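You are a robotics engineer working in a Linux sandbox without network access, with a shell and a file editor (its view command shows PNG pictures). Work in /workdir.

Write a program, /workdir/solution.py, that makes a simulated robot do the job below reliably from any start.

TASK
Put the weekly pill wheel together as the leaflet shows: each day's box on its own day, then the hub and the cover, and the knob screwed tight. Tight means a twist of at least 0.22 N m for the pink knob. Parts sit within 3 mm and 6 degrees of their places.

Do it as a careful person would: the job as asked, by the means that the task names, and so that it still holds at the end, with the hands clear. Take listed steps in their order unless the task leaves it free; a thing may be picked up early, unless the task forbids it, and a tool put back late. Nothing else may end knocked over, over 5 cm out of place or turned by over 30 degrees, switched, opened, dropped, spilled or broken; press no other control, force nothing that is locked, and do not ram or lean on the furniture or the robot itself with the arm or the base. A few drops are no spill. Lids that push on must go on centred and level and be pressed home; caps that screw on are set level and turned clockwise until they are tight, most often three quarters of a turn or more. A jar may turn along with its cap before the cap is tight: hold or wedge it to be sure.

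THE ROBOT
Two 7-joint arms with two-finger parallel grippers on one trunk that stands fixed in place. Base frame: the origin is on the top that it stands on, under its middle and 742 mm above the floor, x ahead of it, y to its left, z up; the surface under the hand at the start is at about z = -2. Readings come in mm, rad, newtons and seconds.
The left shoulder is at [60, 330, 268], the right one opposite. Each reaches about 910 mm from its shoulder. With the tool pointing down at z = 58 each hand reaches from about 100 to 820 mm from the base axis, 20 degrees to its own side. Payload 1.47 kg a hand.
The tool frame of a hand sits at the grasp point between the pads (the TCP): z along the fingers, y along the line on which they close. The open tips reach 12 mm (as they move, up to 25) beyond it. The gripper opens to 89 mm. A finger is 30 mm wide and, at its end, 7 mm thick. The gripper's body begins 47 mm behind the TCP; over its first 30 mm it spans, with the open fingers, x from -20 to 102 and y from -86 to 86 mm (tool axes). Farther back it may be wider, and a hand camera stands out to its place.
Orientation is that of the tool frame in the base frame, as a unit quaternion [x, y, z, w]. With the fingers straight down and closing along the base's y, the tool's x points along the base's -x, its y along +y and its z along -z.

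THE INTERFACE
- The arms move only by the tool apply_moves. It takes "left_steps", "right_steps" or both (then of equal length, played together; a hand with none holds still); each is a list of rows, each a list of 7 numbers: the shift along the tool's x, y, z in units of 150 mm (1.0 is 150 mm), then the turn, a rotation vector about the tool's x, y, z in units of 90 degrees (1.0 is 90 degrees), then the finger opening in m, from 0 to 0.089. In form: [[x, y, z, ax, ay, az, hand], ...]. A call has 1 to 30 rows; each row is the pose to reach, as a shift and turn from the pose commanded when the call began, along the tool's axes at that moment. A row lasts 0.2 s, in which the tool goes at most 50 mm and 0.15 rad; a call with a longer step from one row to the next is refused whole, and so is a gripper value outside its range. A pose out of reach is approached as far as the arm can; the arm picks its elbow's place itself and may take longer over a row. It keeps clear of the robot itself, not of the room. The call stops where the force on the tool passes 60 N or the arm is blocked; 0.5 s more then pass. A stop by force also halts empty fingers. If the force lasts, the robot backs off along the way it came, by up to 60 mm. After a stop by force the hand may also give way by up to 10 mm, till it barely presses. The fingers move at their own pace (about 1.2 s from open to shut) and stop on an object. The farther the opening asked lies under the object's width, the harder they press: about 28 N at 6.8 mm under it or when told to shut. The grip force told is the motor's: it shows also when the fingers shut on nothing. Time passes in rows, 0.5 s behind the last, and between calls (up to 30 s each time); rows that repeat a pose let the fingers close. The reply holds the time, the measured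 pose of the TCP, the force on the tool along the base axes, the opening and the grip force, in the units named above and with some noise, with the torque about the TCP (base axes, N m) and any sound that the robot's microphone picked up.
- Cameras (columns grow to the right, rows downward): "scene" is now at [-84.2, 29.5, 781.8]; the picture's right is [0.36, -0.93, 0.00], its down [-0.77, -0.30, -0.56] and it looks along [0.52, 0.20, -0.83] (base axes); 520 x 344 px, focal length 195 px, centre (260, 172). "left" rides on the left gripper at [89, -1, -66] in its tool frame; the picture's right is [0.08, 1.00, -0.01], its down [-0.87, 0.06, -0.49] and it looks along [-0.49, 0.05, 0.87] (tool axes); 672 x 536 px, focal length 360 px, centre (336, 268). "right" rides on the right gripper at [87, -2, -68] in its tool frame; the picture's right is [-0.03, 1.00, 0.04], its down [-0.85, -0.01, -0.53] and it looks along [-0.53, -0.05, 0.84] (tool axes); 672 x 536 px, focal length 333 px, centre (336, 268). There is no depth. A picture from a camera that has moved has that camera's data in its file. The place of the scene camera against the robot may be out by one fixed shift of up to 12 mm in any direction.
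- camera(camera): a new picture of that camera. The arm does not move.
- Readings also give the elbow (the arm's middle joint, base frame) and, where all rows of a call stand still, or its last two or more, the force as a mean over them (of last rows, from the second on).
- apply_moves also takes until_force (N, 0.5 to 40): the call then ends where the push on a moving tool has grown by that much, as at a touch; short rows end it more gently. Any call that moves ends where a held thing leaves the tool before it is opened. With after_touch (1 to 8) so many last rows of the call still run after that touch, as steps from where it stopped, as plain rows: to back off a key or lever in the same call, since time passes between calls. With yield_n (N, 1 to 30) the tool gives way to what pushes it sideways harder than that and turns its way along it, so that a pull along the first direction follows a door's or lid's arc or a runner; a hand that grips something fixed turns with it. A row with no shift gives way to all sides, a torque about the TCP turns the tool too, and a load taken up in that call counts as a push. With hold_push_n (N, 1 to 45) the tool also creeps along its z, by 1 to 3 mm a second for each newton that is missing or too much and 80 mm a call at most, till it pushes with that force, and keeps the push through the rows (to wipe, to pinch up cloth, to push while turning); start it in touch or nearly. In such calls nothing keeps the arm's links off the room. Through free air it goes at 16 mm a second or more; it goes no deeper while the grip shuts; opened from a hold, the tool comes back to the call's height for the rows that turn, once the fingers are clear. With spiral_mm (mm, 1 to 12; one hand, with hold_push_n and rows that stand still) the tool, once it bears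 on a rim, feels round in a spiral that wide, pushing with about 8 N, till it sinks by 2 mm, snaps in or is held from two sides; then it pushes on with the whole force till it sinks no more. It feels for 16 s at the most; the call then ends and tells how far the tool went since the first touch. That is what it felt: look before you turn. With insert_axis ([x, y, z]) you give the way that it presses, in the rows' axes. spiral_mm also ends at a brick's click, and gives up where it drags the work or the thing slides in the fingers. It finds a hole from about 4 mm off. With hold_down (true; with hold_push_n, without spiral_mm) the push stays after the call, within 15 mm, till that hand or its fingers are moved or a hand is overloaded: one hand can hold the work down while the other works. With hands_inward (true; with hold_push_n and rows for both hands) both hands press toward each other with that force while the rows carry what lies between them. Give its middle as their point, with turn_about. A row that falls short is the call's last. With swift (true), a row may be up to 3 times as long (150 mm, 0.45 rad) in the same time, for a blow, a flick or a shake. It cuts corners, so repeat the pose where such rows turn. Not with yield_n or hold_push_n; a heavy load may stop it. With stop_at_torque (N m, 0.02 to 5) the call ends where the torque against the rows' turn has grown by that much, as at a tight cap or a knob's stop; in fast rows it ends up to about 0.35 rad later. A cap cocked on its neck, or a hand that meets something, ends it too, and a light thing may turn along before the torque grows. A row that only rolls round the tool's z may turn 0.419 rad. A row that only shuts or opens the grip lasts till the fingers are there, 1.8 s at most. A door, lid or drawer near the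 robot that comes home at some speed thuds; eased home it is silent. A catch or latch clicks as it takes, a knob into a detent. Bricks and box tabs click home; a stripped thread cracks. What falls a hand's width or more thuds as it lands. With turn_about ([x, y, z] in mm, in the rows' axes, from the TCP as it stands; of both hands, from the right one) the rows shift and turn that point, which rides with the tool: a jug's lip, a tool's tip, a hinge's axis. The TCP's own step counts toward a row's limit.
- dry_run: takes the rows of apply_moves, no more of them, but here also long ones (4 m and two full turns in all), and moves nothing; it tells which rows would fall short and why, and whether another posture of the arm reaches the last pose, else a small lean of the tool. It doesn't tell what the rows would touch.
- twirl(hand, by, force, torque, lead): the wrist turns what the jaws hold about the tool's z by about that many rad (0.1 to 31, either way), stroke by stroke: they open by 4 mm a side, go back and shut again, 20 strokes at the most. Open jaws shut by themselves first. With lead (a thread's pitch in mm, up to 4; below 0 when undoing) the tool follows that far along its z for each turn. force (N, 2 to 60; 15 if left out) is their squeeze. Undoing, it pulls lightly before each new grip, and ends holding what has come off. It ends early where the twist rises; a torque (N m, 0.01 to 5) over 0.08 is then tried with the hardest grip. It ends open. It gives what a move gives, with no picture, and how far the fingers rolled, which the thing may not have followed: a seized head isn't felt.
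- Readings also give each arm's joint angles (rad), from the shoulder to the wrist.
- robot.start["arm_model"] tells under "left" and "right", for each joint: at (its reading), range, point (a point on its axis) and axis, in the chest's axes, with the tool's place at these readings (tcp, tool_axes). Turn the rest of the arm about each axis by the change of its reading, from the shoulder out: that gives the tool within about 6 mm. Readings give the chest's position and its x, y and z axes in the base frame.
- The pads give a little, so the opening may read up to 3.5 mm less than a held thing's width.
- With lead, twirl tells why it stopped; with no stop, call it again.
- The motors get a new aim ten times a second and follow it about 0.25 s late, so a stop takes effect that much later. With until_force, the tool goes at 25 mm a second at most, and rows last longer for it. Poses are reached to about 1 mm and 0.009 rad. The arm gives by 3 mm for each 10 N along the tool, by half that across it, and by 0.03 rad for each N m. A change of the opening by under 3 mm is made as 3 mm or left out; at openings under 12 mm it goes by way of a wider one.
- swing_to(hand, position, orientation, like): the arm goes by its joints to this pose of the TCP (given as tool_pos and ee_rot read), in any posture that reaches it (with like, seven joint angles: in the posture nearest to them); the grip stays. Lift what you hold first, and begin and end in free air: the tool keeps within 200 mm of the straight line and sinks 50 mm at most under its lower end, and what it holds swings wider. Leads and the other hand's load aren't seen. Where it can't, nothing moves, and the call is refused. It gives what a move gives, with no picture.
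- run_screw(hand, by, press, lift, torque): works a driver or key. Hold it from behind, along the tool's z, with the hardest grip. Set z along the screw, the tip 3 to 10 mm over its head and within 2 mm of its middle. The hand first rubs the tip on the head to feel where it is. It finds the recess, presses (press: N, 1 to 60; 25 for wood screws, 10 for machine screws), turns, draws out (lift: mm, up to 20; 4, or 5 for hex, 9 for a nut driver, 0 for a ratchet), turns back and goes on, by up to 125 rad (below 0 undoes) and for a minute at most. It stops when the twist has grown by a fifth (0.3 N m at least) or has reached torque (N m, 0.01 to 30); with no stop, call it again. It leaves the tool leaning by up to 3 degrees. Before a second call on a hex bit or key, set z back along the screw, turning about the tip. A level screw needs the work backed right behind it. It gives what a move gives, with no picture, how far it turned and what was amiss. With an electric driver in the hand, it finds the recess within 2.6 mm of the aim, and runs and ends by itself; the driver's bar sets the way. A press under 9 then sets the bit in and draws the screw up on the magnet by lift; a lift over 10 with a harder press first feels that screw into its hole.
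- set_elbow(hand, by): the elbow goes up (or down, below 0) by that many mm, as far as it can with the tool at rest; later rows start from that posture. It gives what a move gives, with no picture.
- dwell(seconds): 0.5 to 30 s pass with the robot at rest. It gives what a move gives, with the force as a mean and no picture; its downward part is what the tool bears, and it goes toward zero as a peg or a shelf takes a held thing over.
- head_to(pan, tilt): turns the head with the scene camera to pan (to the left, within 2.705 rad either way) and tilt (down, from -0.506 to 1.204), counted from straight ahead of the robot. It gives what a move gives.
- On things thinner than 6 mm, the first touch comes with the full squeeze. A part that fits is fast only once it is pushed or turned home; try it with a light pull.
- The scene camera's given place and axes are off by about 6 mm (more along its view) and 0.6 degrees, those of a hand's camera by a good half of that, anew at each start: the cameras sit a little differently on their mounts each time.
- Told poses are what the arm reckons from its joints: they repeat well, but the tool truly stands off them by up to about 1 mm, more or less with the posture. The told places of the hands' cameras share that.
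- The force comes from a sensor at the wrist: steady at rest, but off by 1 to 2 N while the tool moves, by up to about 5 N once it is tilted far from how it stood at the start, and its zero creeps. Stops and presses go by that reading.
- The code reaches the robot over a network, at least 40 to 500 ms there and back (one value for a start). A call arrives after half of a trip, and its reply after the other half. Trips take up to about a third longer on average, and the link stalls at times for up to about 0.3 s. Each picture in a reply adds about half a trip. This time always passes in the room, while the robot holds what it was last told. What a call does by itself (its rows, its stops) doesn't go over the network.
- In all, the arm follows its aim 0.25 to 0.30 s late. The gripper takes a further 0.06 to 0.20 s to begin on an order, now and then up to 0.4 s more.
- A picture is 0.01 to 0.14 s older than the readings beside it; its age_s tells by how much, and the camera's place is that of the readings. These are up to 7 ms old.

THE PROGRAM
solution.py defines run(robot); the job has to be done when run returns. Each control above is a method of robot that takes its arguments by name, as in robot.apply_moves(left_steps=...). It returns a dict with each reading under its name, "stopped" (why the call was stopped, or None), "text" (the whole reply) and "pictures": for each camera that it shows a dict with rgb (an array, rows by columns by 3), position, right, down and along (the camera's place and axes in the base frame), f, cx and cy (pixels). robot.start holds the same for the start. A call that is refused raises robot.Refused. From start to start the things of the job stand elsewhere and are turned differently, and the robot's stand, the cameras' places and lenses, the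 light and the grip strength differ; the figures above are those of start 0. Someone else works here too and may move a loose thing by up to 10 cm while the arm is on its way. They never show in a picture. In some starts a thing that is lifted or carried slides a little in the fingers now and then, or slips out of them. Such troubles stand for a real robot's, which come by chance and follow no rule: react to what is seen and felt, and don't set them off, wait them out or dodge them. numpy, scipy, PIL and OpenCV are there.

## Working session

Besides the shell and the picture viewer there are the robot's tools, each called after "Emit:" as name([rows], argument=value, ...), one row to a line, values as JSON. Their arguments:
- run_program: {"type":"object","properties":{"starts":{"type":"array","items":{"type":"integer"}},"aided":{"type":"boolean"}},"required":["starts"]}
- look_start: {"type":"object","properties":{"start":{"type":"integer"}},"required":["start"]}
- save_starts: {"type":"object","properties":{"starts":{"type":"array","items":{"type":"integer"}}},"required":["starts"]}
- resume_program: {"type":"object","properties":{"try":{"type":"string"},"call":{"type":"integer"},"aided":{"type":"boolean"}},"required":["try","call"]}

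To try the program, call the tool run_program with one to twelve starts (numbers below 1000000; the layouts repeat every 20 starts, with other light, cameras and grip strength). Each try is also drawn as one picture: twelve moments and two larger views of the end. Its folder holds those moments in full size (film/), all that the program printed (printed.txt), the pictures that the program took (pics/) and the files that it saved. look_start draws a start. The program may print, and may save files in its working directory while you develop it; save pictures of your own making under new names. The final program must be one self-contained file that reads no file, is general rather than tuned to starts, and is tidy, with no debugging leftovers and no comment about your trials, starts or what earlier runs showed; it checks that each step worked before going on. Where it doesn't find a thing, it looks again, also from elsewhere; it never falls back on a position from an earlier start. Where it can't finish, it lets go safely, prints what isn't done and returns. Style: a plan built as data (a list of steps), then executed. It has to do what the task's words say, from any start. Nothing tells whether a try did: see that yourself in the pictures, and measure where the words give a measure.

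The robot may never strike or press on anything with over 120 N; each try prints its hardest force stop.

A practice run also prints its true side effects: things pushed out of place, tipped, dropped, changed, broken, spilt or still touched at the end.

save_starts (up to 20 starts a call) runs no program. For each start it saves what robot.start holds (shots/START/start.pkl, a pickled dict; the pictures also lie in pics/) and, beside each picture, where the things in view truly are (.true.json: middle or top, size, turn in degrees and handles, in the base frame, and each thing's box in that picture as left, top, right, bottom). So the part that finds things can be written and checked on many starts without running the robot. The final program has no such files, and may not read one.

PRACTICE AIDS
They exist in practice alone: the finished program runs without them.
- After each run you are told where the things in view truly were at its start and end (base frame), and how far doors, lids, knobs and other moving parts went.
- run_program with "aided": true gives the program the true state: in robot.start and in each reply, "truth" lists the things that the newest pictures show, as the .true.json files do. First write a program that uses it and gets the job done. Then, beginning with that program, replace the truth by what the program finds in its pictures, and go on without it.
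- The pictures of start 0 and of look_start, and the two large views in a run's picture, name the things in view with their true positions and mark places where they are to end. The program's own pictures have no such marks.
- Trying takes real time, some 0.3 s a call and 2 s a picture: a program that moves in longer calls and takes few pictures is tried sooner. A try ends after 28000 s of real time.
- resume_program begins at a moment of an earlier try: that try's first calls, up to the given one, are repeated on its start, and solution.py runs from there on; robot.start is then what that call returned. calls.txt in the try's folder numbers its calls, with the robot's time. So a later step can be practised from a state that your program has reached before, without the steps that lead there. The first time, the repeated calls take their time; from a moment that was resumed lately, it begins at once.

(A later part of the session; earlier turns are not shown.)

```bash
cd /workdir && cat src/f_job.py
```

```text
# ---------------------------------------------------------------------------------- the job

LOOKOUTS = ((430, 230, 330), (340, 380, 290), (390, 40, 290), (290, 200, 220))
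PARKING = (370, 370, 300)
STROKE_ROLL, WIND, BRACE_FORCE = 2.4, 0.6, 33.0
TIGHT, AIMED_TWIST = 0.22, 0.32


class Job:
    def __init__(self, robot):
        self.link, self.table = Link(robot), Table()
        self.left, self.right = Arm(self.link, "left"), Arm(self.link, "right")
        self.held = self.grip = None

    # ------------------------------------------------------------------ getting about

    def leaflet_room(self, pose):
        """How much farther from the leaflet a hand is than it needs to turn freely."""
        return self.table.leaflet.distance((pose @ shift(z=-60))[None, :, 3])[0] - 150

    def off_leaflet(self, pose):
        while self.leaflet_room(pose) < 0:
            pose = shift(*-10 * self.table.leaflet_pose[:3, 0]) @ pose
        return pose

    def detour(self, arm, start, end):
        """The poses by which a hand gets from one pose to another without nearing the leaflet."""
        first, last = self.off_leaflet(start), self.off_leaflet(end)
        nearest = min(arm.path(first, last), key=self.leaflet_room)
        return [first, self.off_leaflet(nearest), last] if self.leaflet_room(nearest) < -5 else [first, last]

    def travel(self, arm, goal):
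        """Take an empty hand to a pose, over everything on the table."""
        if apart(arm.pose, goal) < 30 and abs(arm.roll(goal) - arm.roll(arm.pose)) < 0.4:
            return arm.go(goal)
        arm.rise_to(TRAVEL_HEIGHT)
        first, *rest = self.detour(arm, arm.pose, shift(z=max(0, TRAVEL_HEIGHT - goal[2, 3])) @ goal)
        if apart(arm.pose, first) > 3:
            arm.move(first)
        for pose in rest:
            arm.swing(pose)
        if apart(arm.pose, goal) > 3:
            arm.go(goal)

    def park(self, arm):
        goal = hand_pose(*np.multiply(PARKING, (1, arm.sign, 1)), 0)
        if apart(arm.pose, goal) > 10:
            self.travel(arm, goal)

    def use(self, arm):
        self.park(self.right if arm is self.left else self.left)
        return arm

    def overlook(self, arm, lookout):
        self.travel(self.use(arm), hand_pose(*np.multiply(lookout, (1, arm.sign, 1)), 0))
        arm.set_gap(WIDE_OPEN)
        return arm.look()

    def look_at_dish(self, arm, roll=0.0, height=TRAVEL_HEIGHT + 5):
        self.travel(self.use(arm), arm.over(self.table.dish, height, roll) @ shift(5))
        arm.set_gap(WIDE_OPEN)
        return arm.look()

    # ------------------------------------------------------------------ finding

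    def sees_dish(self, arm, view, but=None):
        table, sizes = self.table, (1.0,) if arm.is_calibrated else np.linspace(0.85, 1.15, 11)
        return (arm.is_calibrated and table.track_dish(view, arm.table_height, but=but)
                or table.spot_dish(view, arm.table_height, sizes, but))

    def require_dish(self, arm, view, but=None):
        size = self.sees_dish(arm, view, but)
        if not size:
            raise Trouble("the dish is not where it was")
        return size

    def find_dish(self, arm):
        if not any(self.sees_dish(arm, self.overlook(arm, lookout)) for lookout in LOOKOUTS[2::-1]):
            raise Trouble("the dish is not to be seen")

    def look_round(self, arm):
        for lookout in LOOKOUTS:
            view = self.overlook(arm, lookout)
            self.sees_dish(arm, view)
            yield view

    def find(self, part):
        """Look for a part from one lookout after another, and note others that show. A lost one may have tumbled."""
        table = self.table
        first = part.arm or (self.left if part in table.boxes else self.right)
        kin = table.boxes if part in table.boxes else table.parts[len(table.boxes):]
        for arm in (first, self.right if first is self.left else self.left):
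            views = self.look_round(arm)
            if part.arm and part.colour:
                views = list(views)
                if table.spot_any_way_up(views, part):
                    return
            for view, lookout in zip(views, LOOKOUTS):
                below = shift(lookout[0] - 90, arm.sign * lookout[1], arm.table_height)
                for sought, height in [(other, 3) for other in kin] + [(part, 17), (part, 33)]:
                    if sought.pose is None and table.spot(view, sought, below @ shift(z=height), 290, 4):
                        if sought.arm is None:
                            sought.arm = self.left if sought.pose[1, 3] > table.dish[1, 3] else self.right
                            sought.first_pose = sought.pose
                if part.pose is not None:
                    return
        raise Trouble(f"the {part.name} is not to be seen")

    def see_held(self, arm):
        """Measure, in one picture, how the part sits in the fingers and where the dish stands."""
        part, view = self.held, arm.look()
        self.check_hold(arm)
        pads = arm.pose @ shift(z=tip_reach(arm.gap) - 5) @ turn(x=np.pi / 2)
        in_pads = inv(pads) @ arm.pose @ inv(self.grip)
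        shape, others = part.shape.plain.at(in_pads), self.table.others(part)
        stayed = Fit([view], shape, pads, (0.3, 0.3, 0.3, 0.003, 0.003, 0.005), others, reaches=(3, 2))
        slid = seek(view, shape, pads, 10, 0.3, 2, (3, 3, 0.5, 0.01, 0.01, 0.05), others, count=3)[0]
        fit = slid if slid.support > stayed.support + 0.08 else stayed
        if not fit.is_good(0.5):
            raise Trouble(f"the {part.name} sits askew in the fingers")
        self.grip = inv(fit.pose @ in_pads) @ arm.pose
        if not self.table.track_dish(view, arm.table_height, fit.shape.at(fit.pose)):
            raise Trouble("the dish is not where it was")

    # ------------------------------------------------------------------ taking

    def seat_pose(self, part, tool):
        """Where the part is to go; a round one is turned to suit the arm that holds it by this grip."""
        pose, arm = self.table.dish @ part.seat, part.arm
        if part.swing:
            return pose
        return pose @ turn(z=(STROKE_ROLL if part is self.table.knob else 0) - arm.roll(pose @ tool))

    def grip_cost(self, part, pose, grip, others):
        arm, tools = part.arm, [pose @ grip.tool] + [self.seat_pose(part, grip.tool) @ grip.tool] * grip.direct
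        room = min(arm.room(tool, self.table.obstacles) for tool in tools)
        clash = max(-finger_room(tools[0], grip.width + 3, others), -0.2 * arm.room(tools[0], others), 0)
        failures = sum(norm((tools[0] - failed) @ HAND_BALLS[[0, -1]].T) < 25 for failed in part.failed_grips)
        return (5 * max(-room, 0) + max(15 - room, 0) + 25 * clash + 25 * failures + 30 * (not grip.direct)
                + 30 * tilt(tools[0] @ DOWN) + 2 * abs(arm.roll(tools[0])) + 50 * tilt(part.most_upright(grip.tool)))

    def best_grip(self, part, pose, only_direct=False):
        others = self.table.others(part) + ground(part.foot(pose))
        grips = part.righting_grips() if tilt(pose) > TUMBLED else part.grips()
        return min(((self.grip_cost(part, pose, grip, others), grip) for grip in grips
                    if grip.direct or not only_direct), key=lambda pair: pair[0])

    def approach(self, part):
        """Get the open hand over a part and see it from there. Gives the grip and, if one is needed, a bare place."""
        table, place, grip = self.table, None, None
        for _ in range(6):
            if part.pose is None:
                self.find(part)
            self.make_room(part.arm)
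            grip, expected = self.best_grip(part, part.pose)[1], part.pose
            if not grip.direct:
                place = table.clear_place(self.overlook(part.arm, LOOKOUTS[0]), part)
            part.failed_grips.append(expected @ grip.tool)
            self.travel(self.use(part.arm), shift(z=45) @ expected @ grip.tool)
            part.arm.set_gap(WIDE_OPEN)
            if not table.spot(part.arm.look(), part, expected, 15, 3):
                part.pose = None
                continue
            part.failed_grips.pop()
            if not part.swing:
                part.pose = part.pose @ turn(z=lean_and_heading(inv(part.pose) @ expected)[1])
            if apart(part.pose, expected) < 10 and norm(rotvec(inv(expected) @ part.pose)) < 0.15:
                return grip, place
        raise Trouble(f"the {part.name} is not where it was seen")

    def pick(self, part, grip):
        arm, tool, others = part.arm, part.pose @ grip.tool, self.table.others(part)
        play = next((play for play in (10, 8, 6, 4) if finger_room(tool, grip.width + play, others) > 1), 3)
        part.failed_grips.append(tool)
        arm.set_gap(grip.width + play)
        arm.go(drawn_back(tool, 2 * grip.depth + 6))
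        if not arm.feel_to(tool, step=3) and apart(arm.pose, tool) > grip.depth / 2:
            raise Trouble(f"the fingers met something on the way to the {part.name}")
        arm.set_gap(grip.width - SQUEEZE)
        if abs(arm.gap - grip.width) > 3.5:
            raise Trouble(f"the fingers missed the {part.name}")
        part.failed_grips.pop()
        x, _, z = (inv(tool) @ arm.pose)[:3, 3]
        self.held, self.grip = part, grip.tool @ shift(x, 0, z)

    # ------------------------------------------------------------------ putting

    def check_hold(self, arm):
        if not arm.is_holding:
            part, self.held = self.held, None
            part.pose = None
            raise Trouble(f"the {part.name} slipped out of the fingers")

    def carry(self, goal):
        """Take the held part over a pose, just high enough to pass the post."""
        arm, table = self.held.arm, self.table
        height = table.dish[2, 3] + POST_TOP * table.scale + 8
        start, end = (shift(z=max(0, height - self.held.foot(pose))) @ pose @ self.grip
                      for pose in (arm.pose @ inv(self.grip), goal))
        for pose in (start, *self.detour(arm, start, end), end):
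            if norm((pose - arm.pose) @ HAND_BALLS.T) > 8:
                arrived = arm.move(pose, step=25)
                self.check_hold(arm)
                if not arrived:
                    raise Trouble(f"the {self.held.name} could not be carried to its place")

    def is_engaged(self, part, pose, height=0.0):
        """Whether a part at this pose is in its pocket or on the post, no higher than it needs to be."""
        aside, above, turned = part.misfit(inv(self.table.dish) @ pose)
        return aside < 2.5 and turned < 0.1 and above < max(height + 1.5, part.engaged)

    def release(self, arm, play=4.0):
        if self.held:
            pose = arm.pose @ inv(self.grip)
            self.held.pose, play = (None, 16) if tilt(pose) > TUMBLED else (levelled(pose), play)
            self.held = None
        arm.set_gap(arm.gap + play)
        arm.move(drawn_back(arm.pose, 12 + 2 * play), step=7)

    def set_down(self, goal):
        """Put the held part down, by touch, at about a pose."""
        arm = self.held.arm
        self.carry(goal)
        if arm.feel_to(shift(z=5) @ goal @ self.grip, step=5):
            arm.feel_to(shift(z=-8) @ goal @ self.grip, step=1.2)
        self.check_hold(arm)
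        self.release(arm)

    def move_aside(self, part, place):
        """Set the held part on a bare place, as upright as can be and turned so that it can be taken for its seat."""
        standing, obstacles = part.most_upright(self.grip), self.table.obstacles + self.table.others(part)

        def cost(pose):
            room = part.arm.room(pose @ standing @ self.grip, obstacles)
            return min(self.best_grip(part, pose, only_direct=True)[0], 60) + 3 * max(20 - room, 0)

        self.set_down(min((place @ turn(z=angle) for angle in np.arange(12) * np.pi / 6), key=cost) @ standing)

    def lower_into_seat(self, part):
        """Bring the held part down into its seat, or as near to it as the fingers get between the boxes."""
        arm, table = part.arm, self.table

        def at(height, aside=0.0):
            return shift(z=height) @ self.seat_pose(part, self.grip) @ self.grip @ shift(aside)

        def above():
            return (arm.pose - at(0))[2, 3]

        self.carry(self.seat_pose(part, self.grip))
        for aside in (0, 0, 0.8, -0.8, 1.6, -1.6):
            self.see_held(arm)
            if above() > part.mouth + 20:
                arm.move(at(above()))
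                if not arm.feel_to(at(part.mouth + 4), step=4):
                    arm.move(shift(z=6) @ arm.pose)
                    continue
                self.see_held(arm)
            lowest = 0.3
            if finger_room(at(0), arm.gap + 4, table.seated().at(table.dish)) < 0.3:
                lowest = next(height for height in np.arange(0, 30, 0.3)
                              if finger_room(at(height), arm.gap + 4, table.seated().at(table.dish)) > 1)
            arm.move(at(above(), aside))
            if arm.feel_to(at(max(part.mouth - 5, lowest), aside), step=1.2) and above() > lowest + 0.5:
                arm.feel_to(at(lowest, aside), step=2.5)
            self.see_held(arm)
            if self.is_engaged(part, arm.pose @ inv(self.grip), lowest):
                return
            arm.move(shift(z=max(part.mouth + 4 - above(), 4)) @ arm.pose, step=5)
        raise Trouble(f"the {part.name} does not go into its seat")

    def make_room(self, arm):
        """If the dish stands too close to the robot or the leaflet, slide it back by its post."""
        table = self.table

        def is_handy(pose, margin):
            return (norm(pose[:2, 3]) > 200 + margin and table.leaflet.distance(pose[None, :, 3])[0] > 80 + margin
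                    and all(norm(pose[:2, 3] - place) > NEAREST_WRIST + 65 + margin for place in SHOULDERS.values()))

        if is_handy(table.dish, 0) or apart(table.dish, table.first_dish) < 20:
            return
        roll = max(np.arange(-2, 2.1, 0.5),
                   key=lambda roll: min(arm.room(arm.over(table.dish, 60, roll), table.obstacles), 40) - abs(roll))
        self.require_dish(arm, self.look_at_dish(arm, roll))
        ways = [shift(*share * (table.first_dish - table.dish)[:2, 3]) for share in np.linspace(0.1, 1, 10)]
        way = next((way for way in ways if is_handy(way @ table.dish, 25)), ways[-1])
        tips = (40 if table.cover.in_dish is None else 52) * table.scale
        arm.set_gap(45)
        arm.go(arm.over(table.dish, 115, roll))
        if not arm.feel_to(arm.over(table.dish, tips + tip_reach(18), roll), step=5):
            raise Trouble("the fingers met something on the way to the post")
        arm.set_gap(0)
        before = arm.pose
        arm.move(way @ before, step=5, until_force=8)
        table.dish = shift(*(arm.pose - before)[:2, 3]) @ table.dish
        self.release(arm, play=30)
        self.require_dish(arm, self.look_at_dish(arm))

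    def check_seats(self, arm, newest):
        """Look at the wheel from above and measure the newest part's seat, and those of all parts in the open."""
        table = self.table
        roll = np.clip(arm.roll(arm.pose), -2, 2)
        for roll in (roll, roll - np.copysign(2, roll)):
            view = self.look_at_dish(arm, roll)
            self.require_dish(arm, view, but=newest)
            index = table.parts.index(newest)
            parts = table.parts[:index + 1] if index < table.parts.index(table.cover) else [newest]
            table.check_seats(view, parts)
            if all(part.in_dish is not None for part in parts):
                return
        raise Trouble(", ".join(part.name for part in parts if part.in_dish is None) + " not seated")

    def fetch(self, part):
        """Take a part so that it can be seated, with stops on a bare place if it lies awkwardly."""
        for _ in range(5):
            grip, place = self.approach(part)
            self.pick(part, grip)
            if grip.direct:
                return
            self.move_aside(part, place)
        raise Trouble(f"no good grip on the {part.name}")

    # ------------------------------------------------------------------ the knob

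    def see_knob(self, arm, view):
        """How high the knob stands over its seat, or None if it isn't upright on the post."""
        table, knob = self.table, self.table.knob
        self.require_dish(arm, view)
        fit = max((Fit([view], knob.shape, table.dish @ knob.seat @ shift(z=height), (1, 1, 3, 0.01, 0.01))
                   for height in np.arange(0, knob.mouth + 1, 1.5)), key=lambda fit: fit.score)
        off_centre, height, turned = knob.misfit(inv(table.dish) @ fit.pose)
        knob.pose = fit.pose if fit.is_good(0.5) and off_centre < 3 and turned < 0.1 else None
        return None if knob.pose is None else height

    def stroke(self, arm, home):
        """Turn the gripped knob through the wrist's range, keeping the dish down at home; False if it binds."""
        back, before = np.clip((home - self.table.dish)[:2, 3], -5, 5), arm.pose
        arm.push(np.r_[back, -4])
        axis = shift(*(arm.pose - before)[:3, 3]) @ self.table.knob.pose
        free = arm.twist(axis, arm.roll(arm.pose) + STROKE_ROLL, stop_at_torque=0.1)
        if free:
            arm.push(4 * UP)
        return free

    def wind(self, arm, angles, **options):
        """Grip the knob, turn it on by these angles, let go and turn back. Gives the twist felt after each."""
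        knob, rest, twists = self.table.knob, arm.read("torque"), []
        arm.set_gap(0)
        if abs(arm.gap - knob.width) > 3.5:
            raise Trouble("the fingers missed the knob")
        for angle in angles:
            arm.twist(knob.pose, angle, **options)
            twists.append((arm.read("torque") - rest)[2])
        arm.set_gap(knob.width + 8)
        arm.twist(knob.pose, -sum(angles))
        return twists

    def brace(self, pose):
        """Press the wheel on the table with the left hand's open fingers, one each side of the knob."""
        arm = self.left
        arm.set_gap(WIDE_OPEN)
        arm.swing(shift(z=10) @ pose @ shift(z=-170))
        arm.go(shift(z=10) @ pose @ shift(z=-50), step=20)
        clear = arm.feel_to(shift(z=6) @ pose, step=5)
        rest = arm.read("wrist_force")
        if not clear or arm.feel_to(shift(z=-4) @ pose):
            raise Trouble("the left hand did not meet the cover where it should")
        for _ in range(6):
            force = arm.read("wrist_force") - rest
            arm.push(np.r_[np.clip(0.4 * force[:2], -2, 2), max(0.3 * (force[2] - BRACE_FORCE - 2), -4)])

    def two_hand_poses(self):
        """Poses in which the hands lean apart, the left one on the cover, the right one on the knob."""
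        table, knob = self.table, self.table.knob

        def poses(side):
            brace = shift(*table.dish[:3, 3]) @ turn(z=side) @ shift(6, 0, COVER_PLATE * table.scale) @ turn(y=0.66)
            pinch = shift(*knob.pose[:3, 3] + 8 * UP) @ turn(z=side + np.pi + WIND / 2) @ turn(y=0.44)
            return brace @ shift(-15, 0, tip_reach(WIDE_OPEN)) @ DOWN, pinch @ shift(z=tip_reach(knob.width)) @ DOWN

        def merit(side):
            rooms = [arm.room(pose @ shift(z=-back), table.obstacles)
                     for arm, pose in zip((self.left, self.right), poses(side)) for back in (0, 110)]
            return min(*rooms, 30) - 10 * abs(side - np.pi / 2)

        return poses(max(np.radians(np.arange(20, 161, 5)), key=merit))

    # ------------------------------------------------------------------ the plan's steps

    def survey(self):
        table = self.table
        scene = View(self.link.call("camera", camera="scene")["pictures"]["scene"])
        table.spot_dish(scene, 0, sizes=(0.94, 1.0, 1.06))
        seen = table.spot_leaflet(scene)
        for arm in (self.left, self.right):
            arm.rise_to(330)
        for arm in (self.left, self.right):
            self.park(arm)
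        if not seen and not table.spot_leaflet(View(self.link.call("camera", camera="scene")["pictures"]["scene"])):
            self.travel(self.left, hand_pose(300, 60, 300, 0) @ turn(z=2.3))
            table.spot_leaflet(self.left.look())
        if table.dish is None:
            self.find_dish(self.right)

    def calibrate(self, side):
        """Measure how a hand's camera sits, from three views of the dish and a touch on its post."""
        arm, table = getattr(self, side), self.table
        self.make_room(arm)
        views, places, size_is_known = [], [], self.left.is_calibrated or self.right.is_calibrated
        for roll, height in ((0, 220), (-2.1, 140), (2.1, 110)):
            views.append(self.look_at_dish(arm, roll, height))
            size = self.require_dish(arm, views[-1])
            if size_is_known:
                table.dish, size = shift(*(1 - 1 / size) * (views[-1].pose - table.dish)[:3, 3]) @ table.dish, 1
            places.append(table.dish[:, 3])
        misses = np.mean(places, 0) - places
        leeway = (5, 5, 10, 0, 0, 0.1, 0 if size_is_known else 0.05, 3, 3, 4, 0.01, 0.01, 0.01)
        fit = Fit(views, table.wheel().at(grow(size)), shift(*misses[-1, :3]) @ table.dish, leeway,
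                  reaches=(8, 6, 4, 3, 2, 1.5),
                  camera_shift=np.mean([inv(view.pose)[:3] @ miss for view, miss in zip(views, misses)], 0))
        if not fit.is_good(0.7):
            raise Trouble("the views of the dish do not agree")
        table.dish, scale = fit.pose, table.scale * size * (1 + fit.change[6])
        touch = arm.over(table.dish, POST_TOP * scale + tip_reach(18), 2.1) @ shift(y=12.5)
        arm.set_gap(18)
        arm.go(shift(z=17) @ touch)
        if arm.feel_to(shift(z=-15) @ touch, step=1.5):
            raise Trouble("the post was not felt")
        error = shift(z=(arm.pose - touch)[2, 3])
        arm.rise_to(TRAVEL_HEIGHT)
        arm.camera_correction = arm.camera_correction @ inv(views[0].pose) @ error @ views[0].pose @ nudge(fit.change[7:])
        table.dish = error @ table.dish
        arm.table_height, arm.is_calibrated = table.dish[2, 3], True
        if not size_is_known:
            table.set_scale(scale)
            table.correct_first_sight()
            self.left.table_height = self.right.table_height = arm.table_height

    def install(self, name):
        """Seat the named part, and first any earlier one that has left its seat."""
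        for part in self.table.parts:
            if part.in_dish is None and part.pose is not None and self.is_engaged(part, part.pose):
                with suppress(Trouble):
                    self.check_seats(part.arm, part)
            if part.in_dish is None:
                self.fetch(part)
                self.lower_into_seat(part)
                self.release(part.arm)
                self.check_seats(part.arm, part)
            if part.name == name:
                return

    def screw_on(self):
        """Set the knob on the post and run it down till it binds or takes the wheel along."""
        table, knob = self.table, self.table.knob
        if knob.arm is None or self.see_knob(knob.arm, self.look_at_dish(knob.arm)) is None:
            self.fetch(knob)
            self.lower_into_seat(knob)
            knob.pose = knob.arm.pose @ inv(self.grip)
            self.stroke(knob.arm, table.dish)
            self.held = None
        arm, home = knob.arm, table.dish
        arm.set_gap(knob.width + 14)
        for _ in range(26):
            pinch = arm.over(knob.pose, knob.height - knob.depth + tip_reach(knob.width), STROKE_ROLL)
            arm.go(shift(z=max(0, (arm.pose - pinch)[2, 3])) @ pinch)
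            heading, height = bearing(table.dish[:, 0]), self.see_knob(arm, arm.look())
            if height is None:
                raise Trouble("the knob does not stand on the post")
            if height < 0 or height < 1.3 and abs(wrap(bearing(table.dish[:, 0]) - heading)) > 0.2:
                break
            if not arm.feel_to(arm.over(knob.pose, knob.height - knob.depth + tip_reach(knob.width), STROKE_ROLL), 5):
                raise Trouble("the fingers met something on the way to the knob")
            arm.set_gap(knob.width - SQUEEZE)
            free = self.stroke(arm, home)
            arm.set_gap(knob.width + 14)
            if height < 1.3 and not free:
                break
        else:
            raise Trouble("the knob does not run down")

    def tighten(self):
        """Hold the wheel with one hand and turn the knob with the other till the twist is reached."""
        arm, knob = self.right, self.table.knob
        self.make_room(arm)
        if self.see_knob(arm, self.look_at_dish(arm)) is None:
            raise Trouble("the knob does not stand on the post")
        brace, pinch = self.two_hand_poses()
        arm.set_gap(knob.width + 12)
        self.travel(arm, pinch @ shift(z=-60))
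        twists, reached = [], [0.0]
        try:
            self.brace(brace)
            if not arm.feel_to(pinch, step=5):
                raise Trouble("the fingers met something on the way to the knob")
            for _ in range(40):
                twists += self.wind(arm, [WIND / 3] * 3, step=0.07)
                reached.append(sorted(twists)[-2])
                if reached[-1] > AIMED_TWIST or sum(twist > TIGHT + 0.02 for twist in reached) > 4:
                    break
                pads_slip = 0.15 < reached[-1] < reached[-2] + 0.03
                if pads_slip:
                    self.wind(arm, [WIND], step=0.4, swift=True)
        finally:
            arm.set_gap(knob.width + 8)
            arm.move(pinch @ shift(z=-70), step=15)
            if apart(self.left.pose, brace) < 100:
                self.left.push(18 * UP)
                self.left.rise_to(brace[2, 3] + 8)
                self.left.move(shift(z=10) @ brace @ shift(z=-170))
        if reached[-1] < TIGHT:
            raise Trouble(f"the knob took only {reached[-1]:.2f} N m")
        print(f"knob tightened with {reached[-1]:.2f} N m")

    def inspect(self):
        try:
            self.check_seats(self.right, self.table.knob)
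        finally:
            self.park(self.right)

    def recover(self):
        """After trouble: put back what is held, get the hands clear, and see where the dish is."""
        with suppress(Trouble):
            if self.held and not self.is_engaged(self.held, self.held.arm.pose @ inv(self.grip)):
                self.set_down(self.held.pose)
        for arm in (self.right, self.left):
            with suppress(Trouble):
                if arm.is_holding:
                    self.release(arm)
                arm.rise_to(TRAVEL_HEIGHT)
        with suppress(Trouble):
            self.find_dish(min((self.left, self.right), key=lambda arm: arm.pose[2, 3]))


PLAN = [(Job.survey,), (Job.calibrate, "right"), (Job.calibrate, "left"),
        *[(Job.install, f"{colour} box") for colour in BOX_ORDER],
        (Job.install, "hub"), (Job.install, "cover"), (Job.screw_on,), (Job.tighten,), (Job.inspect,)]
TRIES = 6


def run(robot):
    job = Job(robot)
    titles = [" ".join([action.__name__, *arguments]) for action, *arguments in PLAN]
    for index, (action, *arguments) in enumerate(PLAN):
        for _ in range(TRIES):
            try:
                action(job, *arguments)
                break
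            except Trouble as trouble:
                print(f"{titles[index]}: {trouble}")
                job.recover()
        else:
            print("not done:", ", ".join(titles[index:]))
            return
    print("the pill wheel is put together")
```

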